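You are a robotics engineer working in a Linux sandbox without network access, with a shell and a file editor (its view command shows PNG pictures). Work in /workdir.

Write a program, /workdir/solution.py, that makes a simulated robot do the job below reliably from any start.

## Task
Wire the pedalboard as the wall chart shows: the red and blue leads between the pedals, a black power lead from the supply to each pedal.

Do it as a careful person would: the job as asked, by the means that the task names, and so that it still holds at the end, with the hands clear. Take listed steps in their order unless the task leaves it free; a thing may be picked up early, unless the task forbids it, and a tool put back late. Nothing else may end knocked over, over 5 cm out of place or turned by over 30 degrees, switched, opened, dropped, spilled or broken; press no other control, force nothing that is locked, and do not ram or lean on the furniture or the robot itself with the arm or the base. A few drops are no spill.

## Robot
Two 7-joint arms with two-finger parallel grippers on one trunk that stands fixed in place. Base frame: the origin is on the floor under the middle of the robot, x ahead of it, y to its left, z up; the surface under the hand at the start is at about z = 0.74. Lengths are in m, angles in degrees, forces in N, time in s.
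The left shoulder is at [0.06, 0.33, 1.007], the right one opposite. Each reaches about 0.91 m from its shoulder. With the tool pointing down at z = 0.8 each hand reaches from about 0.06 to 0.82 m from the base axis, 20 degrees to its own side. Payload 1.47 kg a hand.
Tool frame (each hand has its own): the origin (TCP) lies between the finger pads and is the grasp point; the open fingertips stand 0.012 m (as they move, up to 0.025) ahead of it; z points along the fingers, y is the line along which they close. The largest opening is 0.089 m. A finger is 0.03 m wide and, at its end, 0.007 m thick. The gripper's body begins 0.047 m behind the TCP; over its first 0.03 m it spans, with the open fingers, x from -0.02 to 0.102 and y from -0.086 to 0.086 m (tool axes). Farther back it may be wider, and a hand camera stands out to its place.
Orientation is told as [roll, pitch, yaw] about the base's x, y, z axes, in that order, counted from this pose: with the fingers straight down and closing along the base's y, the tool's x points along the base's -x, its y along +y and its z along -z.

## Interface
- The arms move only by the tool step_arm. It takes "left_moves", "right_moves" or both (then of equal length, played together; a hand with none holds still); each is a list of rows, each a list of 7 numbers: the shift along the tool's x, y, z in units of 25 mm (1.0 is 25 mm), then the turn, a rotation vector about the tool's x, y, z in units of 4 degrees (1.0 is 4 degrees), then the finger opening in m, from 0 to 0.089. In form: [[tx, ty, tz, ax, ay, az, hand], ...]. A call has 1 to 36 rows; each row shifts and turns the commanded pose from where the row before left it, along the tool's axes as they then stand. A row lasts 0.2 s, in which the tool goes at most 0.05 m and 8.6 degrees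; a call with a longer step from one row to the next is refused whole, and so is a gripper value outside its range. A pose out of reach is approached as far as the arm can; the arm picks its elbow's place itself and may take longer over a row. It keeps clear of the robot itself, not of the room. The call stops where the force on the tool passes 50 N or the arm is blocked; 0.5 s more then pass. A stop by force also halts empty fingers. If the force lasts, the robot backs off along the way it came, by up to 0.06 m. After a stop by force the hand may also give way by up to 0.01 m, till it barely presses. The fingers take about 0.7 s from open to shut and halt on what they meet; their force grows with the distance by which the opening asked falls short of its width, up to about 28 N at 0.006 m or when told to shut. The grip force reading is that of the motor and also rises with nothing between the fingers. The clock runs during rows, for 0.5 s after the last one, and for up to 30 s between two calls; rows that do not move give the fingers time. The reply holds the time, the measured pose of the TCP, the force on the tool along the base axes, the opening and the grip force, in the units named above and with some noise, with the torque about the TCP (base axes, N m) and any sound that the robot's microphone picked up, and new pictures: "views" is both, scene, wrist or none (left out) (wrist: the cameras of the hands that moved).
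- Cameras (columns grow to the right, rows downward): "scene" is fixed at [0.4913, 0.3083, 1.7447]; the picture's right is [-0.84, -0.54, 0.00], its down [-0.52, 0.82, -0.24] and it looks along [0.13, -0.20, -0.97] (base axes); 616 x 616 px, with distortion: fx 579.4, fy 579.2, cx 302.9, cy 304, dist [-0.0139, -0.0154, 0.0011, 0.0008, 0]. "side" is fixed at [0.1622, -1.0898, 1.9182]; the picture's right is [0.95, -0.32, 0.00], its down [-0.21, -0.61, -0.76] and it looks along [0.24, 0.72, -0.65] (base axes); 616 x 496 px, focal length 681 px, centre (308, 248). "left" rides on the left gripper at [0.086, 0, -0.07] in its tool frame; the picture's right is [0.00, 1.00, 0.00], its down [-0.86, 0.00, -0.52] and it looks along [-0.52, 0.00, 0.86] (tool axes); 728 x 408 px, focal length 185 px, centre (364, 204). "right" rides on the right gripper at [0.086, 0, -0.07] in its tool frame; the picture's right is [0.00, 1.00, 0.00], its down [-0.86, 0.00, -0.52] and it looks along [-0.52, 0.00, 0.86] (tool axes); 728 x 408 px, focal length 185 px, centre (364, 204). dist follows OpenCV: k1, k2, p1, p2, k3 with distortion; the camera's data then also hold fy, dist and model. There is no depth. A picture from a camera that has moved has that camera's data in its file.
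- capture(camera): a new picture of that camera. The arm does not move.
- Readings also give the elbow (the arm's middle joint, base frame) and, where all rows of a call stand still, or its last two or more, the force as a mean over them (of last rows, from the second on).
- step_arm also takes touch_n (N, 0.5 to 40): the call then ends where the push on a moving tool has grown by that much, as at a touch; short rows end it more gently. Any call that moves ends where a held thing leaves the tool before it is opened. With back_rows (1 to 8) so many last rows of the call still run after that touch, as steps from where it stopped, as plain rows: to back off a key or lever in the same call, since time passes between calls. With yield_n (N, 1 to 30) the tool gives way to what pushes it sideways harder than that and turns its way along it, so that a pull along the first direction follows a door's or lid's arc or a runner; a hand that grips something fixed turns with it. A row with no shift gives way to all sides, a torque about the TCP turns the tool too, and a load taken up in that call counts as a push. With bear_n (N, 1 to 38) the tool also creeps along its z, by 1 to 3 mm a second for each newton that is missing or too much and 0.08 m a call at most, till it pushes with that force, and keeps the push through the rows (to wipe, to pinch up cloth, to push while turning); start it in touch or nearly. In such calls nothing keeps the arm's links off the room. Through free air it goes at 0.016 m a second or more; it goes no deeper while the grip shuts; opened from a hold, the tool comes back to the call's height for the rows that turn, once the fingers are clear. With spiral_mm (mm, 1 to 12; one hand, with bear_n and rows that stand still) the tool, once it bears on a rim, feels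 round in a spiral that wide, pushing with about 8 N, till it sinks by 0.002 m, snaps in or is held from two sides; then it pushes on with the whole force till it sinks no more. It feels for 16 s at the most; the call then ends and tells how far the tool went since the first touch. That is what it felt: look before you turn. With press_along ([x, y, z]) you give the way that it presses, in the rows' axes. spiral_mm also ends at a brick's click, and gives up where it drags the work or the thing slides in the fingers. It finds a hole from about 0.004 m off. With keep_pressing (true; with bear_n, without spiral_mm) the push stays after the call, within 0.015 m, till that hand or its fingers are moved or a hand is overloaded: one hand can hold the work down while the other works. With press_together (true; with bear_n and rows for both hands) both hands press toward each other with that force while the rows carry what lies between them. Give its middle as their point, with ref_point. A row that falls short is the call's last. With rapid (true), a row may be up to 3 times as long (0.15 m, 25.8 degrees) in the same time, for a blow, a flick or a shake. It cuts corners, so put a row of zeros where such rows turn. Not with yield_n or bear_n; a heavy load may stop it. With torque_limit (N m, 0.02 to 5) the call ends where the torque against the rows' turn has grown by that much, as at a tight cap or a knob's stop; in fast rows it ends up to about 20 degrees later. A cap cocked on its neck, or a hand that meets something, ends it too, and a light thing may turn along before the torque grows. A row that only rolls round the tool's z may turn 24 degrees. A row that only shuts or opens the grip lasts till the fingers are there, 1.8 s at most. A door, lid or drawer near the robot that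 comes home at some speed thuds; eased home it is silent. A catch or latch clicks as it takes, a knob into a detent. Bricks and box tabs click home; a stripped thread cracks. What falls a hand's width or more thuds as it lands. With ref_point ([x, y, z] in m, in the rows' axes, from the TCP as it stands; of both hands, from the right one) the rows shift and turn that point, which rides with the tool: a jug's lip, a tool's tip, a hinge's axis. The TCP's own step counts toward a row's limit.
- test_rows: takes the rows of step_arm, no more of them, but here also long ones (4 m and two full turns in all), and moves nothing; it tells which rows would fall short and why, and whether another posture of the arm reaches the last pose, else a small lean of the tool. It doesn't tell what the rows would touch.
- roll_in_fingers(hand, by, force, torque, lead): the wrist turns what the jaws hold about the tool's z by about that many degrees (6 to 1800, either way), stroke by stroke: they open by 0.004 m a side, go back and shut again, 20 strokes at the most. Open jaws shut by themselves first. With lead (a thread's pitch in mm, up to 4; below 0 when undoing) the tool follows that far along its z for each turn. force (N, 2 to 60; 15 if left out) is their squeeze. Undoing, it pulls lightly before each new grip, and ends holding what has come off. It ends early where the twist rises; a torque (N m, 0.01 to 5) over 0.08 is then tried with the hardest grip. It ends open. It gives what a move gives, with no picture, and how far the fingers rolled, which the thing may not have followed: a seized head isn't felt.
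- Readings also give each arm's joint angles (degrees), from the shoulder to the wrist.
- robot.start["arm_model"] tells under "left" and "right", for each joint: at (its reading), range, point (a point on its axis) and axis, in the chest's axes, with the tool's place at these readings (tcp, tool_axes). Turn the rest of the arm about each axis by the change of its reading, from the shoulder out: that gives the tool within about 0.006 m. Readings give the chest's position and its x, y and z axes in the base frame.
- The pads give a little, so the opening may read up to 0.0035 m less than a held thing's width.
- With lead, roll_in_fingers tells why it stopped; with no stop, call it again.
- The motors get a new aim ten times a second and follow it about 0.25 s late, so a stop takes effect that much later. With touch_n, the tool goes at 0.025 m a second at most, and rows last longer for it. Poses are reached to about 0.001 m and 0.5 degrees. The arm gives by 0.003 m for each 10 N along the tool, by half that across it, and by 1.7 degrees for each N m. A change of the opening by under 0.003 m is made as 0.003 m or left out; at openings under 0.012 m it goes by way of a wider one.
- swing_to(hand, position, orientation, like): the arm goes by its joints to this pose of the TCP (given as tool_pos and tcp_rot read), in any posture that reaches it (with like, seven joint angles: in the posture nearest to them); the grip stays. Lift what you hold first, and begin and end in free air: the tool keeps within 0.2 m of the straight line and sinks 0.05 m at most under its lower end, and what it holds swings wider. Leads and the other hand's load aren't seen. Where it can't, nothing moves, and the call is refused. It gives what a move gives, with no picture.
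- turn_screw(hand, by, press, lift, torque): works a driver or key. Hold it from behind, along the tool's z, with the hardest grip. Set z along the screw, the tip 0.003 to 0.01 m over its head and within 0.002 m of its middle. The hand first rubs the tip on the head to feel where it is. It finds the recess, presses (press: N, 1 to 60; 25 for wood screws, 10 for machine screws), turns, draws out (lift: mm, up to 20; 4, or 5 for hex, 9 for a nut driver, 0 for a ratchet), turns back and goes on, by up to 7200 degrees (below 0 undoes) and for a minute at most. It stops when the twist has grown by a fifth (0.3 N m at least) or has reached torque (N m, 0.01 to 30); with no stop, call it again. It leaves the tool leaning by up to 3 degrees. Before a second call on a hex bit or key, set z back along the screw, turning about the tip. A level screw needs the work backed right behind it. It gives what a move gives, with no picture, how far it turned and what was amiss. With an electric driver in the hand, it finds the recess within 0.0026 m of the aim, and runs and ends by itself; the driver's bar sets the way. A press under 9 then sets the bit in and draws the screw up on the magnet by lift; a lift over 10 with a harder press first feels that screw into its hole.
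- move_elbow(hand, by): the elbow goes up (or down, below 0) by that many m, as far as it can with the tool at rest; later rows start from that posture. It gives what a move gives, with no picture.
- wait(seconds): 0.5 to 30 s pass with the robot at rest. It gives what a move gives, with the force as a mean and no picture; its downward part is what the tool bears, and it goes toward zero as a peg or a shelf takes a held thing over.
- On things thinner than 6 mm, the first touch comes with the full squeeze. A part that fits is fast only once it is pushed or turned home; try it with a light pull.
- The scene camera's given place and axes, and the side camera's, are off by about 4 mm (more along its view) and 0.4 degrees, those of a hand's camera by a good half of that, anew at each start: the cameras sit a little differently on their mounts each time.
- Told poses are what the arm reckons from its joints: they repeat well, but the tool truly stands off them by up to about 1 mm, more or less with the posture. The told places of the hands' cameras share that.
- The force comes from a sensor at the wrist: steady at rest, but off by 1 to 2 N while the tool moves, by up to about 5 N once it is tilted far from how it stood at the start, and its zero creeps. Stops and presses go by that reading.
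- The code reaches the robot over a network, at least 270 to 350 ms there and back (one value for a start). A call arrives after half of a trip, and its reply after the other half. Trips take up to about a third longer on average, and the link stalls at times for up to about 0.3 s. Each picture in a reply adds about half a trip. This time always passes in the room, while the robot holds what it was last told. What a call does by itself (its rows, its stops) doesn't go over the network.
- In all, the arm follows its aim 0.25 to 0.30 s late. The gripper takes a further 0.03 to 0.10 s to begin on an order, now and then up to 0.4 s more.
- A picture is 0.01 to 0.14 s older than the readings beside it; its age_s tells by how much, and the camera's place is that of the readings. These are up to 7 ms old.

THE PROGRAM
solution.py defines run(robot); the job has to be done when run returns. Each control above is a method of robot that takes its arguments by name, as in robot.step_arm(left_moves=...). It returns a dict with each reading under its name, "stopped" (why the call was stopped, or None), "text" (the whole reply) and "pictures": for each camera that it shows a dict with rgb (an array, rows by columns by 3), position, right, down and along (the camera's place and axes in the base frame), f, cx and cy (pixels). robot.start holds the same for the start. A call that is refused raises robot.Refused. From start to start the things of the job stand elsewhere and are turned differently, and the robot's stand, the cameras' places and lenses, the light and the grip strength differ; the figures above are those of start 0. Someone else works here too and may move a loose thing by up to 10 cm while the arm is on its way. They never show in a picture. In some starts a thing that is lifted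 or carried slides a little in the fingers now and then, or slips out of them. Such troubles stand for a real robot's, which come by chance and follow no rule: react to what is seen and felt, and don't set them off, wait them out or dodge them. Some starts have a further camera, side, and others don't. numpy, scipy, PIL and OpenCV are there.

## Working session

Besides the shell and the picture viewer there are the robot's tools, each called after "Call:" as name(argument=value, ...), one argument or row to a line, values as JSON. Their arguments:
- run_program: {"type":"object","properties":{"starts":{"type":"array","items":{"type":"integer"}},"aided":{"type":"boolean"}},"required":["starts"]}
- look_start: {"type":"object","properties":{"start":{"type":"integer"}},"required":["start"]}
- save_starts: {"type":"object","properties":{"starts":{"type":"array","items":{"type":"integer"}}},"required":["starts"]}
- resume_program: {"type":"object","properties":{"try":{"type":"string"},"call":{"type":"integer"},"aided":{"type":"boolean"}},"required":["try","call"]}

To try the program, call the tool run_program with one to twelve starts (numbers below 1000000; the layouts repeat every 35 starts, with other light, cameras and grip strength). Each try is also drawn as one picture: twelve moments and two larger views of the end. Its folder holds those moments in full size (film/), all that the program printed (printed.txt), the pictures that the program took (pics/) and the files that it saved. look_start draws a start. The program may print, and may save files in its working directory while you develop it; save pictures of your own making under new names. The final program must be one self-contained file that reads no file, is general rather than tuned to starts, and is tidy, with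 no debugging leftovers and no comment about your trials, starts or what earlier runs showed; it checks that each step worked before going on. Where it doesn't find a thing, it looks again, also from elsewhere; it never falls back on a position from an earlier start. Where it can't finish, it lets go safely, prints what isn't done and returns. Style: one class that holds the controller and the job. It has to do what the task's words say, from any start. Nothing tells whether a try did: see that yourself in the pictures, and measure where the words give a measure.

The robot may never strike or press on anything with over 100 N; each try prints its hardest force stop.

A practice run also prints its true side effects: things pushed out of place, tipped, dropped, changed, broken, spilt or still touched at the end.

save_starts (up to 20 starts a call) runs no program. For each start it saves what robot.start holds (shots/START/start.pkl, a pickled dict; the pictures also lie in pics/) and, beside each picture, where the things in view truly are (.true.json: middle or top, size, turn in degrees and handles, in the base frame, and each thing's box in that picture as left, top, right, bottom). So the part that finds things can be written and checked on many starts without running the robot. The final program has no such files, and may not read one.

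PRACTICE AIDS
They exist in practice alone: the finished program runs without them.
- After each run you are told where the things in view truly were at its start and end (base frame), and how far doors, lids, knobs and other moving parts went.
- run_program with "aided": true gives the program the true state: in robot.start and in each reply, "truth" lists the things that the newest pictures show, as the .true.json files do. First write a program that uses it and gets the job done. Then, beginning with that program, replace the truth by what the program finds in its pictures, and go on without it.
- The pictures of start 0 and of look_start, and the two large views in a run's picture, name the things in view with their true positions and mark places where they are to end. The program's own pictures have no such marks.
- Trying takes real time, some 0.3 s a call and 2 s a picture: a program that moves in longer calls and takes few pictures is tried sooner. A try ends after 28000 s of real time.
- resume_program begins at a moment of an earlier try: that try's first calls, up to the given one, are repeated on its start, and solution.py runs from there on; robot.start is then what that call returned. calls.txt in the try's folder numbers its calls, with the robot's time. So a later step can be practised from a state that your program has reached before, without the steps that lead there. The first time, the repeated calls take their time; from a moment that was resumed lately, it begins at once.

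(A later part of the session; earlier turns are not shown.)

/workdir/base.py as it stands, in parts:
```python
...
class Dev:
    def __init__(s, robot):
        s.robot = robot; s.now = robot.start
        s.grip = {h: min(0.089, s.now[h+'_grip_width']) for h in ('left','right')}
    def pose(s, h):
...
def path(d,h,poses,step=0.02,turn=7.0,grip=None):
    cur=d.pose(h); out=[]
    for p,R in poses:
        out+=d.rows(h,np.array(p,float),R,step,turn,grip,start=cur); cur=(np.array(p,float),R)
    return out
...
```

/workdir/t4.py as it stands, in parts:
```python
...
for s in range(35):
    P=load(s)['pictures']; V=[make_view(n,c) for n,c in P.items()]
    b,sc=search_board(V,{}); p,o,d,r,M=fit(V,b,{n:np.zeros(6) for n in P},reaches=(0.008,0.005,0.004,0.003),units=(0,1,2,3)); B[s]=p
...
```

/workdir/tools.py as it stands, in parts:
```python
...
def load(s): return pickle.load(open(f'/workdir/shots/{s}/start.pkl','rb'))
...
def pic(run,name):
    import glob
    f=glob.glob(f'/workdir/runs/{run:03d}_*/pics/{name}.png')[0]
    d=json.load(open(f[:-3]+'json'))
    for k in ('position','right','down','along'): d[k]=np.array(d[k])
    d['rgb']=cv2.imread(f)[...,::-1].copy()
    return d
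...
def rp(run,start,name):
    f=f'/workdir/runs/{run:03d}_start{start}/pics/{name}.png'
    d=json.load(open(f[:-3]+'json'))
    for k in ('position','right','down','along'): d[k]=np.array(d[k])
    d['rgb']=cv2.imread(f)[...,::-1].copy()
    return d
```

```bash
mkdir -p /workdir/src; cd /workdir/src; cat > a_head.py <<'E'
"""Wires the pedalboard: two patch leads between the pedals, a power lead to each pedal."""
import itertools
import math

import cv2
import numpy as np
from scipy.ndimage import map_coordinates
from scipy.spatial.transform import Rotation

# A pose is [x, y, z, roll, pitch, yaw] in m and degrees. A hand's own axes are x ahead (away
# from its camera), y left, z up; a plug's x points to its tip; the board's x points from the
# sockets to its back, with the origin on the table under its middle.
TABLE = 0.74
TOOL = np.diag([-1.0, 1.0, -1.0])
SIDE = {"left": 1, "right": -1}
SHOULDER = np.array([0.06, 0.33])
FINGERTIP = 0.025

# The board: each unit's box, and a mix of red, green and blue in which the unit stands out.
FACE = -0.060
UNITS = {
    "tuner": (np.array([[FACE, 0.1280, 0.0242], [0.054, 0.2285, 0.062]]), (-0.3, 0.0, 1.0)),
    "compressor": (np.array([[FACE, 0.010, 0.0242], [0.054, 0.110, 0.062]]), (-1.0, 1.0, 0.0)),
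    "overdrive": (np.array([[FACE, -0.1082, 0.0242], [0.054, -0.008, 0.062]]), (1.0, -1.3, 0.0)),
    "supply": (np.array([[FACE, -0.236, 0.0242], [0.054, -0.1285, 0.062]]), (-1.0, 0.0, 0.3)),
}
BOARD_SOLIDS = np.array([
    [[-0.061, -0.250, 0.0], [0.063, 0.247, 0.025]],    # base
    [[FACE, -0.237, 0.02], [0.055, 0.229, 0.063]],     # units
    [[-0.040, -0.108, 0.06], [0.050, 0.229, 0.078]],   # knobs and switches
])
SOCKET_HEIGHT = 0.042

# The wall chart, in working order: socket, its y on the board, the lead, the hand that plugs it.
WIRING = (
    (("compressor IN", 0.0931, "red", "left"), ("tuner OUT", 0.1453, "red", "left")),
    (("overdrive IN", -0.0250, "blue", "left"), ("compressor OUT", 0.0269, "blue", "left")),
    (("supply 3", -0.2164, "black", "right"), ("tuner 9V", 0.1785, "black", "left")),
    (("supply 2", -0.1820, "black", "right"), ("compressor 9V", 0.0600, "black", "left")),
    (("supply 1", -0.1477, "black", "right"), ("overdrive 9V", -0.0580, "black", "left")),
)

# Plugs: the body's radius and half length, the pin's length, the plugs' distance on a straight
# lead, and the colour mix.
PATCH = dict(radius=0.007, half=0.015, pin=0.030, span=0.196)
POWER = dict(radius=0.006, half=0.013, pin=0.009, span=0.511)
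PLUGS = {
    "red": dict(PATCH, mix=(1.0, -1.5, 0.0)),
    "blue": dict(PATCH, mix=(-1.0, 0.0, 1.3)),
    "black": dict(POWER, mix=(-1.0, 0.0, 0.0)),
}
CELL = 0.0015


def axes_of(pose):
    return Rotation.from_euler("xyz", pose[3:], degrees=True).as_matrix()


def place(pose, points):
    """Points given in a pose's own axes, in the base frame."""
    return np.asarray(points) @ axes_of(pose).T + pose[:3]


def local(pose, points):
    """Points of the base frame, in a pose's own axes."""
    return (np.asarray(points) - pose[:3]) @ axes_of(pose)


def wrap(angle, middle=0.0):
    return (angle - middle + 180.0) % 360.0 - 180.0 + middle


def unit(vectors):
    return vectors / np.maximum(np.linalg.norm(vectors, axis=-1, keepdims=True), 1e-12)


def grid(*values):
    return np.array(list(itertools.product(*values)), float)


def sample(image, pixels):
    return map_coordinates(image, [pixels[..., 1], pixels[..., 0]], order=1)


def warp(image, pixels):
    pixels = pixels.astype(np.float32)
    return cv2.remap(image, pixels[..., 0], pixels[..., 1], cv2.INTER_LINEAR)


def ramp(values, low, high):
    return np.clip((values - low) / (high - low), 0.0, 1.0)


E
cat > b_see.py <<'E'
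    # ------------------------------------------------------------------ pictures

    def views_of(self, reply):
        """The reply's pictures, each with a mask of what the camera's own hand leaves free."""
        views = []
        for name, picture in reply["pictures"].items():
            free = np.ones(picture["rgb"].shape[:2], np.float32)
            if name in SIDE:
                gap = 810 * reply[name + "_grip_width"]
                hand = np.array([(0, 204), (0, 131), (1.1 * gap - 5, 131), (0.9 * gap - 5, 66),
                                 (gap - 5, 16), (gap + 20, 16), (gap + 62, 81),
                                 (0.6 * gap + 175, 141), (270, 204)])
                for side in (1, -1):
                    corners = hand * [side, 1] + [picture["cx"], picture["cy"]]
                    cv2.fillPoly(free, [corners.astype(np.int32)], 0)
            views.append(dict(
                name=name, rgb=picture["rgb"].astype(np.float32), free=free, mixes={},
                eye=np.array(picture["position"], float), f=picture["f"],
                axes=np.array([picture["right"], picture["down"], picture["along"]], float),
                centre=np.array([picture["cx"], picture["cy"]]) - 0.5))
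        return views

    def project(self, view, points, mount=None):
        """Pixels of points, with the camera's mounting error; far off for points behind it."""
        mount = self.mounts.get(view["name"], np.zeros(6)) if mount is None else mount
        axes = Rotation.from_rotvec(mount[3:]).as_matrix() @ view["axes"]
        ray = (points - view["eye"] - mount[:3] @ view["axes"]) @ axes.T
        return ray[..., :2] / np.maximum(ray[..., 2:], 1e-3) * view["f"] + view["centre"]

    def measure_edges(self, view, pose, outline, reach):
        """Finds a model's outline in a picture, within reach (m) of where the pose puts it.

        Gives the points in view, the edge's pixel and normal at each, and a weight."""
        found = [(np.zeros((0, 3)), np.zeros((0, 2)), np.zeros((0, 2)), np.zeros(0))]
        for mix, points, along, outward in outline(local(pose, view["eye"])):
            depth = (place(pose, points) - view["eye"]) @ view["axes"][2]
            if not (depth > 0.04).any():
                continue
            if mix not in view["mixes"]:
                view["mixes"][mix] = cv2.GaussianBlur(view["rgb"] @ np.float32(mix), (0, 0), 0.7)
            pixels, ahead, outside = (self.project(view, place(pose, points + 0.001 * step))
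                                      for step in (0, along, outward))
            tangent = unit(ahead - pixels)
            normal = tangent[:, ::-1] * [1, -1]
            normal *= np.sign(((outside - pixels) * normal).sum(1, keepdims=True))
            span = max(2.5, reach * view["f"] / np.median(depth[depth > 0.04]))
            steps = np.arange(-span - 1, span + 1.01, 0.5)
            lines = pixels[:, None] + steps[:, None] * normal[:, None]
            profile = sum(sample(view["mixes"][mix], lines + k * tangent[:, None])
                          for k in (-1.2, 0, 1.2)) / 3
            fall, steps = profile[:, :-4] - profile[:, 4:], steps[2:-2]
            best = np.argmax(fall * np.exp(-0.5 * (steps / span) ** 2), 1).clip(1, len(steps) - 2)
            before, peak, after = (fall[np.arange(len(best)), best + k] for k in (-1, 0, 1))
            shift = steps[best] + 0.25 * (before - after) / np.minimum(
                before - 2 * peak + after, -1e-6)
            is_edge = (peak >= before) & (peak >= after) & (peak > 4)
            weight = is_edge * peak / (abs(peak) + 12)
            seen = (depth > 0.04) & (sample(view["free"], lines).min(1) > 0.99)
            edge = pixels + (is_edge * shift)[:, None] * normal
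            found.append((points[seen], edge[seen], normal[seen], weight[seen]))
        return [np.concatenate(part) for part in zip(*found)]

    def align(self, views, pose, outline, spread, reaches, calibrate=False):
        """Fits a model's pose to its edges; spread is how far each coordinate may be off.

        With calibrate, the hand cameras' mounting errors are fitted too. Gives the pose, the
        number of outline points that agree, and their share of those in view."""
        hands = list(SIDE) if calibrate else []
        scale = np.r_[spread, np.tile([0.0025, 0.0025, 0.003, 0.004, 0.004, 0.004], len(hands))]
        start = np.r_[pose, np.zeros(6 * len(hands))]

        def unpack(state):
            values = start + scale * state
            return values[:6], dict(zip(hands, values[6:].reshape(-1, 6)))

        def misses(state):
            fitted, mounts = unpack(state)
            return np.concatenate([
                ((self.project(view, place(fitted, points), mounts.get(view["name"])) - edge)
                 * normal).sum(1) for view, (points, edge, normal, _) in zip(views, edges)])

        state = np.zeros(len(scale))
        for reach in reaches:
            fitted, mounts = unpack(state)
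            self.mounts.update(mounts)
            edges = [self.measure_edges(view, fitted, outline, reach) for view in views]
            weight, miss = np.concatenate([e[3] for e in edges]), misses(state)
            slope = np.stack([(misses(state + 1e-4 * step) - miss) / 1e-4
                              for step in np.eye(len(state))], 1)
            change = np.zeros(len(state))
            for _ in range(8):
                trust = weight / (1 + ((miss + slope @ change) / max(0.5, 150 * reach)) ** 2)
                change = -np.linalg.solve(slope.T @ (trust[:, None] * slope) + np.eye(len(state)),
                                          slope.T @ (trust * miss) + state)
            state += change
        fitted, mounts = unpack(state)
        self.mounts.update(mounts)
        agree = int(((abs(misses(state)) < 0.9) & (weight > 0)).sum())
        return fitted, agree, agree / max(len(weight), 1)

    # ------------------------------------------------------------------ seeing the board

    @staticmethod
    def board_outline(eye, names=tuple(UNITS)):
        """Points on the units' silhouettes as seen from eye, with directions along and out."""
        outline = []
        for name in names:
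            box, mix = UNITS[name]
            facing = np.array([eye < box[0], eye > box[1]])
            points, along = [], []
            for a, i, j in itertools.product(range(3), (0, 1), (0, 1)):
                b, c = (a + 1) % 3, (a + 2) % 3
                if facing[i, b] != facing[j, c]:
                    count = int((box[1, a] - box[0, a]) / 0.007)
                    edge = np.linspace(box[0], box[1], count + 2)[1:-1]
                    edge[:, b], edge[:, c] = box[i, b], box[j, c]
                    points += list(edge)
                    along += [np.eye(3)[a]] * count
            points, along = np.array(points), np.array(along)
            shown = np.ones(len(points), bool)
            for other in set(UNITS) - {name}:
                cuts = (UNITS[other][0][:, None] + [[[-0.002]], [[0.002]]] - points) / (eye - points)
                enter, leave = cuts.min(0).max(1), cuts.max(0).min(1)
                shown &= (enter > leave) | (leave < 0)
            outward = unit(np.cross(along, points - eye))
            outward *= np.sign(((points - box.mean(0)) * outward).sum(1, keepdims=True))
            outline.append((mix, points[shown], along[shown], outward[shown]))
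        return outline

    def search_board(self, views):
        """The board's rough pose, from the green and the orange pedal side by side."""
        hues = []
        for view in views:
            logs = np.log(cv2.GaussianBlur(view["rgb"], (0, 0), 1.0) + 6)
            redness = logs[..., 0] - logs[..., 1]
            for name, hue in (("compressor", ramp(-redness, 0.15, 0.4)),
                              ("overdrive", ramp(redness, 0.5, 0.8))):
                hues.append((view, name, cv2.GaussianBlur((hue - 0.3) * view["free"], (0, 0), 1.0)))
        pose = np.array([0.65, 0.1, TABLE, 0, 0, 0])
        for fine, spans, steps in ((False, (0.3, 0.39, 42), (0.015, 0.015, 6)),
                                   (True, (0.045, 0.021, 21), (0.003, 0.003, 1.2))):
            xs, ys, yaws = (middle + np.arange(-span, span + 1e-6, step)
                            for middle, span, step in zip(pose[[0, 1, 5]], spans, steps))
            places = grid(xs, ys, [TABLE])
            score = np.zeros((len(yaws), len(places)))
            for view, name, hue in hues:
                if fine:
                    _, rim, _, outward = self.board_outline(local(pose, view["eye"]), [name])[0]
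                    points = np.r_[(rim - 0.004 * outward)[::2], (rim + 0.004 * outward)[::2]]
                    signs = np.repeat([1, -1], len(points) // 2)
                else:
                    low, high = UNITS[name][0]
                    points = low + grid((0.03, 0.25, 0.5, 0.9), (0.1, 0.5, 0.9), [1]) * (high - low)
                    signs = np.ones(len(points))
                for row, yaw in zip(score, yaws):
                    turned = place(np.array([0, 0, 0, 0, 0, yaw]), points)
                    row += warp(hue, self.project(view, places[:, None] + turned)) @ signs
            turn, spot = np.unravel_index(score.argmax(), score.shape)
            pose = np.r_[places[spot], 0, 0, yaws[turn]]
        return pose

    def fit_board(self, views, calibrate=False):
        """Updates the board's pose from these views; tells whether the board was found."""
        for search in (False, True):
            guess = self.search_board(views) if search else self.board
            pose, agree, share = self.align(
                views, guess, self.board_outline, (0.05, 0.05, 0, 0, 0, 10),
                (0.008, 0.005, 0.004, 0.003, 0.002, 0.002), calibrate)
            self.fit_quality = agree, share
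            if agree >= 20 and share >= 0.5:
                self.board = pose
                return True
        return False

    # ------------------------------------------------------------------ seeing plugs

    def table_maps(self, views, low, high):
        """How red, blue, black and yellow each cell of the table between two corners looks."""
        xs, ys = np.arange(low[0], high[0], CELL), np.arange(low[1], high[1], CELL)
        cells = np.stack(np.meshgrid(xs, ys, [TABLE + 0.006], indexing="ij"), -1)[:, :, 0]
        disc = cv2.getStructuringElement(cv2.MORPH_ELLIPSE, (19, 19))
        sums, total = 0.0, 0.0
        for view in views:
            free = view["free"].copy()
            for near, far in BOARD_SOLIDS:
                corners = place(self.board, grid((near[0], far[0]), np.linspace(near[1], far[1], 12),
                                                 (near[2], far[2])))
                corners = corners[(corners - view["eye"]) @ view["axes"][2] > 0.015]
                if len(corners) > 2:
                    hull = cv2.convexHull(self.project(view, corners).astype(np.int32))
                    cv2.fillConvexPoly(free, hull, 0)
            pixels = self.project(view, cells)
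            weight = (warp(free, pixels) > 0.99) * ramp(unit(view["eye"] - cells)[..., 2], 0.35, 0.9) ** 2
            r, g, b = np.moveaxis(warp(cv2.GaussianBlur(view["rgb"], (0, 0), 0.6), pixels) + 5, -1, 0)
            red, blue = ramp(np.log(r / g), 0.5, 0.9), ramp(np.log(b / r), 0.0, 0.35)
            around = cv2.morphologyEx(cv2.GaussianBlur(r, (0, 0), 1.0), cv2.MORPH_CLOSE, disc)
            black = ramp(1 - r / around, 0.2, 0.7) * (1 - red) * (1 - blue)
            yellow = ramp(np.log(g / b), 0.9, 1.2)
            sums, total = sums + weight * np.array([red, blue, black, yellow]), total + weight
        maps = np.float32(sums / np.maximum(total, 0.02))
        return dict(zip(("red", "blue", "black", "yellow"), maps), corner=np.array(low[:2]))

    @staticmethod
    def read_map(maps, colour, points):
        return warp(maps[colour], ((points[..., :2] - maps["corner"]) / CELL)[..., ::-1])

    def find_plugs(self, maps, colour):
        """Poses of the plugs of one colour that lie on the table, each with a score, best first."""
        radius, half = PLUGS[colour]["radius"], PLUGS[colour]["half"]
        solid = cv2.GaussianBlur(maps[colour], (0, 0), 0.003 / CELL)
        cloth = cv2.GaussianBlur(maps["yellow"], (0, 0), 0.008 / CELL)
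        spots = np.argwhere((solid > 0.5) & (cloth < 0.35))[:20000] * CELL + maps["corner"]
        if not len(spots):
            return []
        spots = np.c_[spots, np.full(len(spots), TABLE + radius)]
        body, wide = np.linspace(0.002 - half, half - 0.002, 6), radius + 0.0045
        parts = ((1.0, grid(body, (0.002 - radius, radius - 0.002), [0])),
                 (-0.6, grid(body, (-wide, wide), [0])),
                 (-0.4, grid((half + 0.004, half + 0.007), (-0.0045, 0.0045), [0])),
                 (-0.25, grid((-half - 0.012, -half - 0.02), (-0.0065, 0.0065), [0])))
        across = np.arange(-0.006, 0.0061, CELL)
        tail = grid(-half - np.array([0.012, 0.019, 0.026, 0.033]), across, [0])
        headings = np.arange(0, 360, 6.0)
        scores = np.zeros((len(headings), len(spots)))
        for score, heading in zip(scores, headings):
            def read(points):
                turned = place(np.array([0, 0, 0, 0, 0, heading]), points)
                return self.read_map(maps, colour, spots[:, None] + turned)

            def cable(points):
                return read(points).reshape(len(spots), -1, len(across)).max(2).mean(1)

            score += sum(share * read(points).mean(1) for share, points in parts)
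            score += 0.6 * np.minimum(cable(tail) - 0.7, 0) - 0.2 * cable(tail * [-1, 1, 1])
        best, plugs = scores.max(0), []
        while best.max() > 0.2 and len(plugs) < 10:
            spot = best.argmax()
            plugs.append((np.r_[spots[spot], 0, 0, headings[scores[:, spot].argmax()]], best[spot]))
            apart = local(plugs[-1][0], spots)
            best[np.hypot(apart[:, 0] / (2.2 * half), apart[:, 1] / (1.6 * radius)) < 1] = 0
        return plugs

    def fit_plug(self, views, pose, colour, spread):
        """Fits the plug's body, a cylinder, to its edges."""
        radius, half, mix = (PLUGS[colour][key] for key in ("radius", "half", "mix"))

        def outline(eye):
            axis, toward = np.array([1.0, 0, 0]), unit(eye * [0, 1, 1])
            side = np.cross(axis, toward)
            probes = [(x * axis + sign * radius * side, axis, sign * side)
                      for x in np.linspace(0.003 - half, half - 0.003, 10) for sign in (1, -1)]
            for end in (1,) if colour == "black" else (1, -1):
                rim = -toward if end * eye[0] > half else toward
                for turn in np.radians((45, 55, 65, 115, 125, 135)):
                    spoke = math.cos(turn) * side + math.sin(turn) * rim
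                    probes.append((end * half * axis + radius * spoke, np.cross(axis, spoke), end * axis))
            return [(mix, *map(np.array, zip(*probes)))]

        return self.align(views, pose, outline, spread, (0.004, 0.003, 0.002, 0.002))

E
cd ..; cat > mk.py <<'E'
import sys,glob
parts=['a_head','a_init','b_see','c_move','d_job']+sys.argv[2:]
import os
open(sys.argv[1],'w').write(''.join(open(f'/workdir/src/{p}.py').read() for p in parts if os.path.exists(f'/workdir/src/{p}.py')))
E
cat > src/a_init.py <<'E'
class PedalboardJob:
    def __init__(self, robot):
        self.mounts = {hand: np.zeros(6) for hand in SIDE}
        self.board = None

E
python mk.py job.py; cat > t5.py <<'E'
from tools import *; from job import *; import time
np.set_printoptions(linewidth=200,suppress=True,precision=1)
def V(j,run,s,names,w): 
    out=[]
    for n in names: out+=j.views_of({'pictures':{n[4:]:rp(run,s,n)},n[4:]+'_grip_width':w})
    return out
if __name__=='__main__':
  for s in (35,37,38,42,45,52,53,57,61,64,66,67):
    j=PedalboardJob(None); t=time.time()
    A=V(j,8,s,('001_left','001_right'),0.089); j.board=j.search_board(A)
    ok=j.fit_board(A+V(j,8,s,('002_left','002_right','003_left','003_right'),0.089),True); q=j.fit_quality; t1=time.time()
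    m=j.table_maps(A,(j.board[0]-0.5,-0.4),(j.board[0],0.6))
    T=json.load(open(f'runs/008_start{s}/log.json'))[0]['truth']; o=''
    for c,nm in (('red','red patch plug'),('blue','blue patch plug'),('black','power plug')):
        P=np.array([t['centre'] for t in T if t['name']==nm]); o+='\n    '+c
        for p,sc in j.find_plugs(m,c):
            e=local(p,P); e=e[np.linalg.norm(e,axis=1).argmin()]
            if np.linalg.norm(e)>0.02: o+='  [FALSE %.2f %.2f,%.2f]'%(sc,p[0],p[1]); continue
            p2,n,sh=j.fit_plug(A,p,c,(.005,.005,0,0,0,10)); e2=local(p2,P); e2=e2[np.linalg.norm(e2,axis=1).argmin()]
            o+='  %.2f(%d,%d>%d,%d;%.1f)'%(sc,*np.round(e[:2]*1e3),*np.round(e2[:2]*1e3),sh)
    print(s,ok,q,'%.1f %.1f'%(t1-t,time.time()-t1),o)
E
python t5.py
```

```text
35 True (419, 0.5166461159062885) 0.7 0.6 
    red  0.96(7,-1>10,0;0.7)  0.91(9,1>11,0;0.8)  [FALSE 0.47 0.57,0.27]  [FALSE 0.45 0.59,0.31]  [FALSE 0.31 0.57,0.25]  [FALSE 0.23 0.57,0.23]  [FALSE 0.20 0.58,0.34]
    blue  0.91(10,0>10,1;0.8)  0.87(7,0>10,1;0.5)  [FALSE 0.32 0.63,-0.10]  [FALSE 0.29 0.62,-0.07]  [FALSE 0.25 0.63,-0.03]
    black  0.96(-2,2>1,1;0.8)  0.87(1,-2>0,-1;1.0)  0.86(-2,-2>-1,-1;0.7)  0.85(-1,1>0,1;0.9)  0.85(-2,1>1,2;0.6)  0.84(-5,-1>-2,-2;0.7)  [FALSE 0.69 0.60,-0.25]  [FALSE 0.35 0.39,0.36]  [FALSE 0.28 0.40,-0.10]  [FALSE 0.26 0.41,0.26]
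37 False (378, 0.49282920469361147) 1.9 0.7 
    red  0.96(11,0>11,0;0.7)  0.86(0,-2>0,-1;0.3)  [FALSE 0.39 0.49,0.41]  [FALSE 0.30 0.50,0.28]  [FALSE 0.29 0.50,0.36]  [FALSE 0.28 0.49,0.31]
    blue  0.94(8,-2>10,0;0.7)  0.88(8,0>10,0;0.5)
    black  0.96(-1,1>-1,1;0.8)  0.95(-2,0>-1,0;0.8)  0.93(0,1>0,0;0.8)  0.93(-3,-1>-2,-2;0.9)  0.77(-5,-2>-1,-2;0.8)  0.75(-2,-1>-2,-2;0.9)  [FALSE 0.67 0.49,-0.21]  [FALSE 0.49 0.54,0.37]  [FALSE 0.49 0.50,-0.19]  [FALSE 0.43 0.50,-0.24]
38 False (285, 0.40948275862068967) 1.9 0.5 
    red  0.98(7,1>8,0;0.6)  0.86(9,-2>8,-1;0.5)
    blue  0.66(12,3>12,3;0.2)  0.41(8,-3>9,-3;0.6)
    black  0.89(-1,4>2,2;0.9)  0.87(-3,-1>-2,-1;0.6)  0.78(-1,0>1,0;0.5)  0.78(-2,1>1,0;0.7)  0.69(-2,-1>-1,-1;0.7)  [FALSE 0.67 0.65,-0.25]  0.57(-2,-2>-2,-2;0.7)  [FALSE 0.42 0.50,0.48]  [FALSE 0.41 0.63,-0.15]  [FALSE 0.40 0.60,-0.25]
42 False (416, 0.47165532879818595) 1.9 0.6 
    red  0.97(8,0>11,0;0.8)  0.97(11,0>10,1;0.8)  [FALSE 0.36 0.63,0.35]  [FALSE 0.31 0.61,0.38]  [FALSE 0.29 0.62,0.30]  [FALSE 0.28 0.63,0.26]  [FALSE 0.25 0.63,0.32]
    blue  0.86(10,0>11,0;0.5)  0.82(6,-1>8,0;0.6)
    black  0.92(-3,0>-1,0;0.8)  0.86(-3,1>-1,0;0.8)  0.84(-2,0>1,0;0.9)  0.69(-5,-2>-5,-1;0.4)  0.66(-5,-1>-1,0;0.8)  0.51(-6,-1>-8,-1;0.6)  [FALSE 0.47 0.60,-0.25]  [FALSE 0.47 0.51,0.19]  [FALSE 0.41 0.51,0.22]  [FALSE 0.36 0.49,-0.22]
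45 False (291, 0.36014851485148514) 1.8 0.5 
    red  0.97(5,1>9,1;0.5)  0.95(12,0>11,0;0.7)  [FALSE 0.42 0.58,0.37]  [FALSE 0.39 0.60,0.40]  [FALSE 0.38 0.59,0.34]  [FALSE 0.26 0.59,0.42]
    blue  0.88(10,-2>11,-1;0.7)  0.76(8,2>9,2;0.5)
    black  0.96(-2,0>0,0;0.8)  0.95(-2,-1>0,-1;0.5)  0.90(-2,1>0,0;0.7)  0.86(-1,-2>0,0;0.8)  0.85(-1,-1>1,-1;0.7)  0.52(-1,-1>1,0;0.7)  [FALSE 0.31 0.53,-0.27]  [FALSE 0.28 0.55,-0.14]  [FALSE 0.24 0.65,-0.18]
52 True (310, 0.5107084019769358) 0.6 0.6 
    red  1.00(5,-1>5,1;0.7)  0.70(10,-3>11,0;0.8)  [FALSE 0.45 0.67,0.19]  [FALSE 0.24 0.64,0.11]  [FALSE 0.21 0.66,0.22]
    blue  0.87(8,0>11,0;0.5)  0.82(7,1>8,2;0.6)
    black  0.94(0,-2>0,-2;0.8)  0.93(-5,3>-3,3;0.6)  0.86(-2,2>-2,2;0.9)  0.85(-2,-1>0,-1;0.9)  0.74(-4,3>-3,4;0.7)  0.69(-7,-1>-7,0;0.7)  [FALSE 0.49 0.45,0.13]  [FALSE 0.47 0.44,0.11]  [FALSE 0.47 0.58,0.38]  [FALSE 0.45 0.55,-0.26]
53 False (379, 0.4803548795944233) 1.9 0.6 
    red  0.97(12,0>10,1;0.8)  0.96(8,0>8,-1;0.7)  [FALSE 0.31 0.64,0.30]  [FALSE 0.25 0.64,0.22]  [FALSE 0.25 0.63,0.26]
    blue  0.89(11,-3>10,-1;0.5)  0.87(7,0>9,1;0.5)  [FALSE 0.22 0.58,0.09]
    black  0.95(-1,0>1,-1;0.8)  0.90(0,0>0,0;0.7)  0.89(-3,0>0,0;0.7)  0.78(-2,0>1,-1;0.6)  0.76(-6,0>-5,-1;0.6)  0.69(-2,-1>1,-1;0.7)  [FALSE 0.57 0.45,0.05]  [FALSE 0.55 0.58,-0.32]  [FALSE 0.53 0.60,-0.24]  [FALSE 0.51 0.45,0.10]
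57 True (337, 0.5257410296411856) 0.6 0.5 
    red  0.98(10,0>9,0;0.8)  0.92(0,1>0,1;0.3)  [FALSE 0.43 0.60,0.38]  [FALSE 0.42 0.59,0.31]  [FALSE 0.37 0.59,0.28]  [FALSE 0.37 0.61,0.35]
    blue  0.88(6,-1>6,0;0.6)  0.84(12,1>12,-1;0.5)
    black  0.92(-2,-1>-1,1;0.8)  0.90(1,-1>1,-1;0.9)  0.88(-2,1>-1,1;0.8)  0.88(-1,-1>1,0;0.9)  0.86(-3,-1>-2,-1;0.8)  0.75(-4,0>-2,1;0.7)  [FALSE 0.52 0.46,0.10]  [FALSE 0.48 0.46,0.05]  [FALSE 0.40 0.60,-0.20]  [FALSE 0.29 0.46,0.30]
61 False (305, 0.4810725552050473) 1.6 0.6 
    red  0.99(10,1>9,0;0.7)  0.85(0,-1>2,0;0.5)  [FALSE 0.33 0.62,0.35]  [FALSE 0.30 0.61,0.25]  [FALSE 0.29 0.61,0.28]  [FALSE 0.27 0.62,0.33]
    blue  0.81(9,1>9,0;0.5)  0.80(7,-2>7,-2;0.5)
    black  0.95(-1,-1>-1,-1;0.9)  0.93(0,0>0,0;0.8)  0.92(-2,-1>-1,-1;0.5)  0.90(-2,-2>-1,-2;0.9)  0.90(-4,-2>-1,-1;0.8)  0.75(-3,-1>0,-1;0.7)  [FALSE 0.51 0.60,-0.26]  [FALSE 0.49 0.66,0.32]  [FALSE 0.49 0.66,0.38]  [FALSE 0.40 0.49,-0.18]
64 False (323, 0.4244415243101183) 1.7 0.6 
    red  0.95(8,1>10,1;0.6)  0.95(9,-1>10,0;0.5)  [FALSE 0.27 0.61,0.31]  [FALSE 0.25 0.60,0.21]
    blue  0.84(13,1>14,0;0.5)  0.68(-1,0>-1,1;0.3)
    black  0.96(0,0>2,1;0.7)  0.96(0,1>2,1;0.6)  0.92(-1,2>1,1;0.5)  0.78(-3,-2>-2,0;0.5)  0.74(-4,-2>-2,0;0.8)  0.47(-3,-3>-2,0;0.8)  [FALSE 0.47 0.55,-0.26]  [FALSE 0.35 0.56,-0.23]  [FALSE 0.32 0.45,0.48]  [FALSE 0.29 0.45,0.31]
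66 False (292, 0.42565597667638483) 1.9 0.6 
    red  0.98(10,0>10,0;0.7)  0.94(6,0>9,1;0.6)  [FALSE 0.45 0.55,0.34]  [FALSE 0.44 0.55,0.26]  [FALSE 0.35 0.54,0.29]  [FALSE 0.32 0.55,0.32]  [FALSE 0.28 0.54,0.38]
    blue  0.88(9,0>10,-1;0.4)  0.83(8,1>8,1;0.6)
    black  0.91(0,0>1,0;0.9)  0.90(-1,-1>-1,1;0.8)  0.86(0,1>1,0;0.8)  0.85(-3,0>-2,1;0.7)  0.84(-2,1>-1,1;0.8)  0.66(-2,-3>1,0;0.6)  [FALSE 0.65 0.53,-0.26]  [FALSE 0.46 0.55,-0.29]  [FALSE 0.43 0.55,-0.25]  [FALSE 0.41 0.44,-0.03]
67 False (370, 0.43580683156654887) 1.9 0.5 
    red  0.91(7,-1>8,0;0.5)  0.89(9,-1>11,-1;0.7)  [FALSE 0.36 0.63,0.33]  [FALSE 0.26 0.62,0.35]  [FALSE 0.24 0.62,0.23]
    blue  0.88(7,2>9,2;0.5)  0.79(-3,-2>0,-3;0.4)
    black  0.86(-1,-1>0,-1;0.7)  0.85(-1,0>-1,1;0.8)  0.82(-1,1>1,0;0.4)  0.78(0,3>0,2;0.8)  0.75(-2,0>0,0;0.7)  0.65(-2,0>0,0;0.6)  [FALSE 0.50 0.52,0.18]  [FALSE 0.47 0.52,0.16]  [FALSE 0.37 0.65,-0.24]  [FALSE 0.30 0.55,0.40]
```

```bash
cd /workdir/src; cat > a_init.py <<'E'
class PedalboardJob:
    def __init__(self, robot):
        self.robot = robot
        self.now = robot.start
        self.opening = {hand: 0.089 for hand in SIDE}
        self.mounts = {hand: np.zeros(6) for hand in SIDE}
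        self.board = None
        self.held = {}
        self.seated = set()

E
cat > c_move.py <<'E'
    # ------------------------------------------------------------------ moving

    def pose(self, hand):
        """The hand's pose, its yaw counted on with the last joint so that turns stay in range."""
        pose = np.r_[self.now[hand + "_tool_pos"], self.now[hand + "_tcp_rot"]]
        pose[5] = wrap(pose[5], SIDE[hand] * (self.now[hand + "_joint angles"][6] + 175))
        return pose

    def force(self, hand):
        return np.array(self.now[hand + "_wrist_force"], float)

    def rows(self, hand, waypoints, step, turn):
        rows, here = [], self.pose(hand)
        for goal in waypoints:
            way = goal - here
            count = math.ceil(max(np.linalg.norm(way[:3]) / step, np.linalg.norm(way[3:]) / turn, 1))
            for there in np.linspace(here, goal, count + 1)[1:]:
                axes = axes_of(here) @ TOOL
                spin = Rotation.from_matrix(axes.T @ axes_of(there) @ TOOL).as_rotvec()
                row = [*((there - here)[:3] @ axes / 0.025), *(np.degrees(spin) / 4), self.opening[hand]]
                rows.append([float(value) for value in row])
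                here = there
        return rows

    def move(self, paths, step=0.04, turn=7.5, free=True, **options):
        """Takes each hand through its waypoints. A free move has to arrive."""
        moves = {hand: self.rows(hand, path, step, turn) for hand, path in paths.items()}
        count = max(map(len, moves.values()))
        for hand, rows in moves.items():
            rows += [[0.0] * 6 + [self.opening[hand]]] * (count - len(rows))
        views = options.pop("views", "none")
        for first in range(0, count, 36):
            self.now = self.robot.step_arm(
                **{hand + "_moves": rows[first:first + 36] for hand, rows in moves.items()},
                views=views if first + 36 >= count else "none", **options)
            if self.now["stopped"]:
                break
        for hand, path in paths.items():
            short = path[-1] - self.pose(hand)
            if free and (self.now["stopped"] or np.linalg.norm(short[:3]) > 0.006
                         or np.linalg.norm(short[3:]) > 4):
                raise RuntimeError(f"the {hand} hand did not arrive ({self.now['stopped']})")

    def grip(self, hand, opening, rows=1):
        self.opening[hand] = opening
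        self.now = self.robot.step_arm(**{hand + "_moves": [[0.0] * 6 + [opening]] * rows})
        return self.now[hand + "_grip_width"]

    def before_board(self, distance, y, height, pitch=0.0, yaw=0.0):
        """A pose that far in front of the sockets, at that y on the board and height over the table."""
        return np.r_[place(self.board, [FACE - distance, y, height]), 0, pitch, yaw]

    def look(self, paths):
        self.move(paths, views="wrist")
        return self.views_of(self.now)

E
cat > dev0.py <<'E'

def run(robot):
    import json
    j = PedalboardJob(robot); log=[]
    def note():
        log.append({k:v for k,v in j.now.items() if k not in('pictures','text')})
    j.board = j.search_board(j.views_of(j.now))
    paths={}
    for hand, side in SIDE.items():
        yaw=j.pose(hand)[5]
        paths[hand]=[np.array([0.46,0.2*side,1.02,0,0,yaw+45*np.sign(180*side-yaw)])]
    j.move(paths); note()
    for hand,y,like in (("left",0.12,[15,15,-8,105,3,45,0]),("right",-0.16,[40,15,-12,105,8,45,0])):
        p=j.before_board(0.05,y,0.17,20,180)
        j.now=robot.swing_to(hand=hand,position=p[:3].tolist(),orientation=p[3:].tolist(),like=like); note()
    V=j.look({h:[j.pose(h)] for h in SIDE}); note()
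    V+=j.look({"left":[j.before_board(0.085,0.16,0.185,15,20)],"right":[j.before_board(0.085,-0.24,0.185,15,-5)]}); note()
    ok=j.fit_board(V,True)
    j.look({"left":[j.before_board(0.09,0.10,0.115,0,j.board[5])],"right":[j.before_board(0.09,-0.15,0.115,0,j.board[5])]}); note()
    print(ok,j.fit_quality,[(r['time_s'],r['left_joint angles'][::2],r['left_elbow'][1]) for r in (log[2],log[4])],log[4]['right_joint angles'][::2])
    json.dump(log,open('log.json','w'))
E
cd ..; python mk.py solution.py dev0; python -c "import solution"
```

```text
(no output)
```

Call:
run_program(
  starts=[7,6,32],
  aided=true,
)

```text
start 7: the program ran to its end; ended at 20 s after 6 calls; force stops 0; side effects: none; picture: runs/009_start7/film.png
truly, at the start (base frame, m): red patch lead middle [0.626, 0.314, 0.744]; red patch plug middle [0.617, 0.422, 0.747], turned 2.0 degrees; red patch plug middle [0.635, 0.206, 0.747], turned -1.0 degrees; blue patch lead middle [0.626, -0.074, 0.744]; blue patch plug middle [0.62, 0.034, 0.747], turned 1.0 degrees; blue patch plug middle [0.632, -0.181, 0.747], turned -2.0 degrees; power lead middle [0.581, 0.077, 0.742]; power plug middle [0.583, 0.332, 0.746], turned -1.0 degrees; power plug middle [0.577, -0.179, 0.746], turned 179.0 degrees; power lead middle [0.496, 0.127, 0.742]; power plug middle [0.534, 0.379, 0.746], turned -9.0 degrees; power plug middle [0.455, -0.126, 0.746], turned 171.0 degrees; power lead middle [0.502, 0.006, 0.743]; power plug middle [0.514, 0.261, 0.746], turned -9.0 degrees; power plug middle [0.487, -0.25, 0.746], turned 177.0 degrees; pedalboard middle [0.739, 0.123, 0.778], turned -87.0 degrees
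truly, at the end (base frame, m): red patch lead middle [0.626, 0.314, 0.744]; red patch plug middle [0.617, 0.422, 0.747], turned 2.0 degrees; red patch plug middle [0.635, 0.206, 0.747], turned -1.0 degrees; blue patch lead middle [0.626, -0.074, 0.744]; blue patch plug middle [0.62, 0.034, 0.747], turned 1.0 degrees; blue patch plug middle [0.632, -0.181, 0.747], turned -2.0 degrees; power lead middle [0.581, 0.077, 0.742]; power plug middle [0.583, 0.332, 0.746], turned -1.0 degrees; power plug middle [0.577, -0.179, 0.746], turned 179.0 degrees; power lead middle [0.496, 0.127, 0.742]; power plug middle [0.534, 0.379, 0.746], turned -9.0 degrees; power plug middle [0.455, -0.126, 0.746], turned 171.0 degrees; power lead middle [0.502, 0.006, 0.743]; power plug middle [0.514, 0.261, 0.746], turned -9.0 degrees; power plug middle [0.487, -0.25, 0.746], turned 177.0 degrees; pedalboard middle [0.739, 0.123, 0.778], turned -87.0 degrees
True (476, 0.5994962216624685) [(10.0, [11.0, -0.9, -7.1, 15.7], 0.3109), (17.1, [-12.6, 19.8, -1.8, -153.3], 0.3501)] [18.1, 0.6, 5.8, -157.4]

start 6: the program crashed; ended at 17 s after 5 calls; force stops 0; side effects: none; picture: runs/009_start6/film.png
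truly, at the start (base frame, m): red patch lead middle [0.615, 0.268, 0.744]; red patch plug middle [0.624, 0.376, 0.747], turned -7.0 degrees; red patch plug middle [0.607, 0.16, 0.747], turned -10.0 degrees; blue patch lead middle [0.624, -0.054, 0.744]; blue patch plug middle [0.623, 0.054, 0.747], turned -1.0 degrees; blue patch plug middle [0.626, -0.162, 0.747], turned -4.0 degrees; power lead middle [0.572, 0.057, 0.742]; power plug middle [0.589, 0.312, 0.746], turned -4.0 degrees; power plug middle [0.552, -0.198, 0.746], turned 176.0 degrees; power lead middle [0.532, 0.157, 0.742]; power plug middle [0.537, 0.413, 0.746], turned -1.0 degrees; power plug middle [0.524, -0.098, 0.746], turned 178.0 degrees; power lead middle [0.479, 0.024, 0.742]; power plug middle [0.477, 0.279, 0.746], turned 0.0 degrees; power plug middle [0.478, -0.232, 0.746], turned 180.0 degrees; pedalboard middle [0.742, 0.145, 0.778], turned -93.0 degrees
truly, at the end (base frame, m): red patch lead middle [0.615, 0.268, 0.744]; red patch plug middle [0.624, 0.376, 0.747], turned -7.0 degrees; red patch plug middle [0.607, 0.16, 0.747], turned -10.0 degrees; blue patch lead middle [0.624, -0.054, 0.744]; blue patch plug middle [0.623, 0.054, 0.747], turned -1.0 degrees; blue patch plug middle [0.626, -0.162, 0.747], turned -4.0 degrees; power lead middle [0.572, 0.057, 0.742]; power plug middle [0.589, 0.312, 0.746], turned -4.0 degrees; power plug middle [0.552, -0.198, 0.746], turned 176.0 degrees; power lead middle [0.532, 0.157, 0.742]; power plug middle [0.537, 0.413, 0.746], turned -1.0 degrees; power plug middle [0.524, -0.098, 0.746], turned 178.0 degrees; power lead middle [0.479, 0.024, 0.742]; power plug middle [0.477, 0.279, 0.746], turned 0.0 degrees; power plug middle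 [0.478, -0.232, 0.746], turned 180.0 degrees; pedalboard middle [0.742, 0.145, 0.778], turned -93.0 degrees
Traceback (most recent call last):
  File "solution.py", line 436, in run
    V+=j.look({"left":[j.before_board(0.085,0.16,0.185,15,20)],"right":[j.before_board(0.085,-0.24,0.185,15,-5)]}); note()
       ~~~~~~^^^^^^^^^^^^^^^^^^^^^^^^^^^^^^^^^^^^^^^^^^^^^^^^^^^^^^^^^^^^^^^^^^^^^^^^^^^^^^^^^^^^^^^^^^^^^^^^^^^^^
  File "solution.py", line 417, in look
    self.move(paths, views="wrist")
    ~~~~~~~~~^^^^^^^^^^^^^^^^^^^^^^
  File "solution.py", line 405, in move
    raise RuntimeError(f"the {hand} hand did not arrive ({self.now['stopped']})")
RuntimeError: the left hand did not arrive (stopped in row 15 (left hand): the arm was blocked (forearm on something outside); the commanded pose is now the measured one)

start 32: the program crashed; ended at 16 s after 5 calls; force stops 0; side effects: none; picture: runs/009_start32/film.png
truly, at the start (base frame, m): red patch lead middle [0.623, 0.279, 0.744]; red patch plug middle [0.633, 0.387, 0.747], turned -8.0 degrees; red patch plug middle [0.612, 0.172, 0.747], turned -11.0 degrees; blue patch lead middle [0.645, -0.068, 0.744]; blue patch plug middle [0.627, 0.039, 0.747], turned 7.0 degrees; blue patch plug middle [0.662, -0.174, 0.747], turned 4.0 degrees; power lead middle [0.587, 0.094, 0.742]; power plug middle [0.596, 0.35, 0.746], turned -2.0 degrees; power plug middle [0.576, -0.161, 0.746], turned 178.0 degrees; power lead middle [0.511, 0.013, 0.743]; power plug middle [0.516, 0.268, 0.746], turned -3.0 degrees; power plug middle [0.501, -0.243, 0.746], turned 179.0 degrees; power lead middle [0.52, 0.166, 0.742]; power plug middle [0.56, 0.418, 0.746], turned -9.0 degrees; power plug middle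 [0.481, -0.086, 0.746], turned 171.0 degrees; pedalboard middle [0.762, 0.134, 0.778], turned -99.0 degrees
truly, at the end (base frame, m): red patch lead middle [0.623, 0.279, 0.744]; red patch plug middle [0.633, 0.387, 0.747], turned -8.0 degrees; red patch plug middle [0.612, 0.172, 0.747], turned -11.0 degrees; blue patch lead middle [0.645, -0.068, 0.744]; blue patch plug middle [0.627, 0.039, 0.747], turned 7.0 degrees; blue patch plug middle [0.662, -0.174, 0.747], turned 4.0 degrees; power lead middle [0.587, 0.094, 0.742]; power plug middle [0.596, 0.35, 0.746], turned -2.0 degrees; power plug middle [0.576, -0.161, 0.746], turned 178.0 degrees; power lead middle [0.511, 0.013, 0.743]; power plug middle [0.516, 0.268, 0.746], turned -3.0 degrees; power plug middle [0.501, -0.243, 0.746], turned 179.0 degrees; power lead middle [0.52, 0.166, 0.742]; power plug middle [0.56, 0.418, 0.746], turned -9.0 degrees; power plug middle [0.481, -0.086, 0.746], turned 171.0 degrees; pedalboard middle [0.762, 0.134, 0.778], turned -99.0 degrees
Traceback (most recent call last):
  File "solution.py", line 436, in run
    V+=j.look({"left":[j.before_board(0.085,0.16,0.185,15,20)],"right":[j.before_board(0.085,-0.24,0.185,15,-5)]}); note()
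       ~~~~~~^^^^^^^^^^^^^^^^^^^^^^^^^^^^^^^^^^^^^^^^^^^^^^^^^^^^^^^^^^^^^^^^^^^^^^^^^^^^^^^^^^^^^^^^^^^^^^^^^^^^^
  File "solution.py", line 417, in look
    self.move(paths, views="wrist")
    ~~~~~~~~~^^^^^^^^^^^^^^^^^^^^^^
  File "solution.py", line 405, in move
    raise RuntimeError(f"the {hand} hand did not arrive ({self.now['stopped']})")
RuntimeError: the left hand did not arrive (stopped in row 12 (left hand): the arm was blocked (forearm on something outside); the commanded pose is now the measured one)
```

```bash
cd /workdir; ls runs/009_start32/film runs/009_start32/pics; cat runs/009_start32/calls.txt; python -c "
import json
for r in json.load(open('runs/009_start7/log.json')): print(r['time_s'],r['left_tool_pos'],r['left_tcp_rot'],r['left_joint angles'],r['left_elbow'],r['right_joint angles'],r['right_elbow'])"
```

```text
runs/009_start32/film:
00_0s.png
01_0s.png
02_7s.png
03_7s.png
04_7s.png
05_7s.png
06_16s.png
07_16s.png
08_16s.png
09_16s.png
10_16s.png
11_16s.png

runs/009_start32/pics:
000_left.json
000_left.png
000_right.json
000_right.png
000_scene.json
000_scene.png
000_side.json
000_side.png
005_left.json
005_left.png
005_right.json
005_right.png
006_left.json
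006_left.png
006_right.json
006_right.png
1 2.9 s step_arm
2 6.5 s swing_to
3 10.3 s swing_to
4 11.4 s step_arm
5 15.8 s step_arm
2.9 [0.4599, 0.2008, 1.0198] [0.2, -0.1, -45.2] [96.4, 66.8, -118.3, 114.8, 56.3, 103.1, 106.4] [0.0769, 0.0669, 1.1448] [25.2, -11.0, -6.7, 119.9, -1.4, 71.2, -115.9] [0.0578, -0.3379, 1.305]
6.3 [0.6205, 0.2378, 0.9104] [-0.2, 20.2, 179.9] [10.9, 10.5, -0.9, 121.0, -7.2, 28.8, 15.7] [0.1631, 0.3109, 1.286] [25.3, -11.1, -6.6, 119.9, -1.5, 71.1, -115.9] [0.0578, -0.3379, 1.305]
10.0 [0.6203, 0.2377, 0.9102] [-0.1, 20.1, 180.0] [11.0, 10.5, -0.9, 121.0, -7.1, 28.9, 15.7] [0.1631, 0.3109, 1.286] [59.2, 27.9, -34.5, 101.2, 9.0, 37.9, 24.0] [0.175, -0.1948, 1.2459]
11.1 [0.6202, 0.2377, 0.9102] [-0.1, 20.1, 180.0] [10.9, 10.5, -0.9, 121.0, -7.1, 28.9, 15.7] [0.1631, 0.3109, 1.286] [59.2, 27.9, -34.5, 101.3, 9.0, 37.8, 23.9] [0.175, -0.1948, 1.2459]
17.1 [0.5839, 0.2756, 0.9246] [-0.1, 14.9, 19.8] [-12.6, 25.1, 19.8, 90.7, -1.8, 78.9, -153.3] [0.229, 0.3501, 1.2509] [18.1, 34.7, 0.6, 73.9, 5.8, 85.2, -157.4] [0.2602, -0.264, 1.2179]
19.1 [0.5811, 0.2166, 0.856] [0.1, 0.2, 3.3] [-8.5, 21.0, 22.6, 110.7, -10.2, 50.5, -157.4] [0.211, 0.332, 1.263] [27.2, 33.9, 2.5, 88.8, -2.0, 57.6, -152.8] [0.2431, -0.233, 1.2208]
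```

View /workdir/runs/009_start32/film.png

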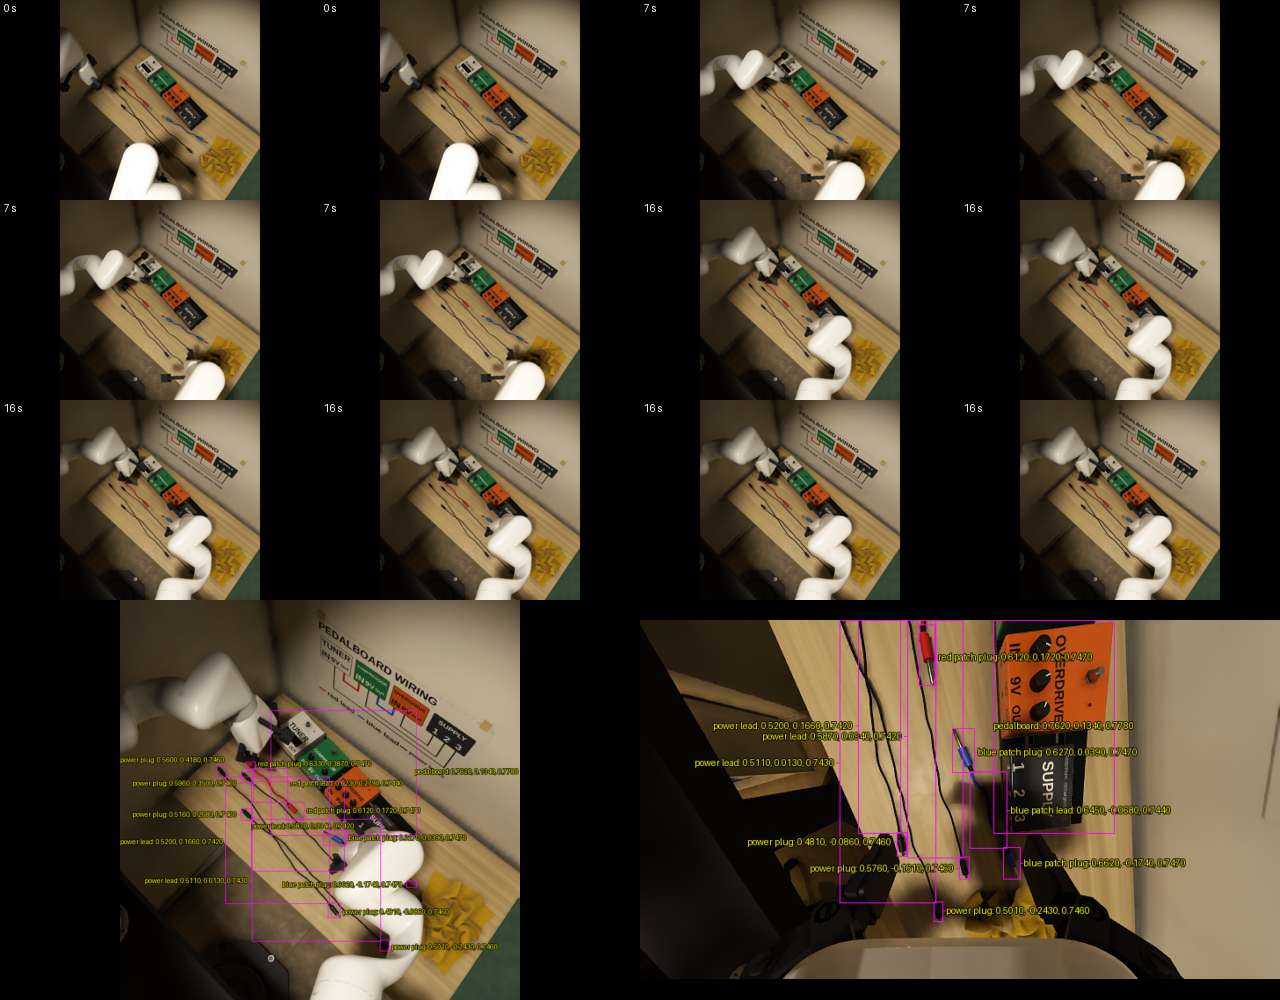

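```bash
cd /workdir; cat > src/dev0.py <<'E'

def run(robot):
    j = PedalboardJob(robot)
    def say(t=''):
        r=j.now; print(t,r['left_tool_pos'],r['left_tcp_rot'],r['left_joint angles'],r['left_elbow'],r['left_wrist_force'],(r['stopped'] or '')[:75])
    say()
    def go(*P,**k):
        j.move({'left':[np.array(p,float) for p in P]},free=False,**k); say()
    go([0.6,0.24,0.93,0,0,60])
    def swing(p,like):
        j.now=robot.swing_to(hand='left',position=p[:3],orientation=p[3:],like=like); say('swing')
    swing([0.6,0.24,0.93,0,0,60],[25,25,-20,100,10,60,-110])
    go([0.67,0.30,0.88,0,0,20])
    go([0.695,0.32,0.86,0,0,-9],turn=2)
    go([0.695,0.32,0.86,0,0,-20],turn=1)
    go([0.6,0.24,0.93,0,0,60])
    swing([0.55,0.3,0.88,0,0,90],[25,25,-20,100,10,60,-90])
    go([0.55,0.40,0.85,0,0,90])
    go([0.55,0.46,0.85,0,0,90],step=0.003,touch_n=4)
    go([0.55,0.35,0.85,0,0,90],views='wrist')
E
python mk.py solution.py dev0
```

```text
(no output)
```

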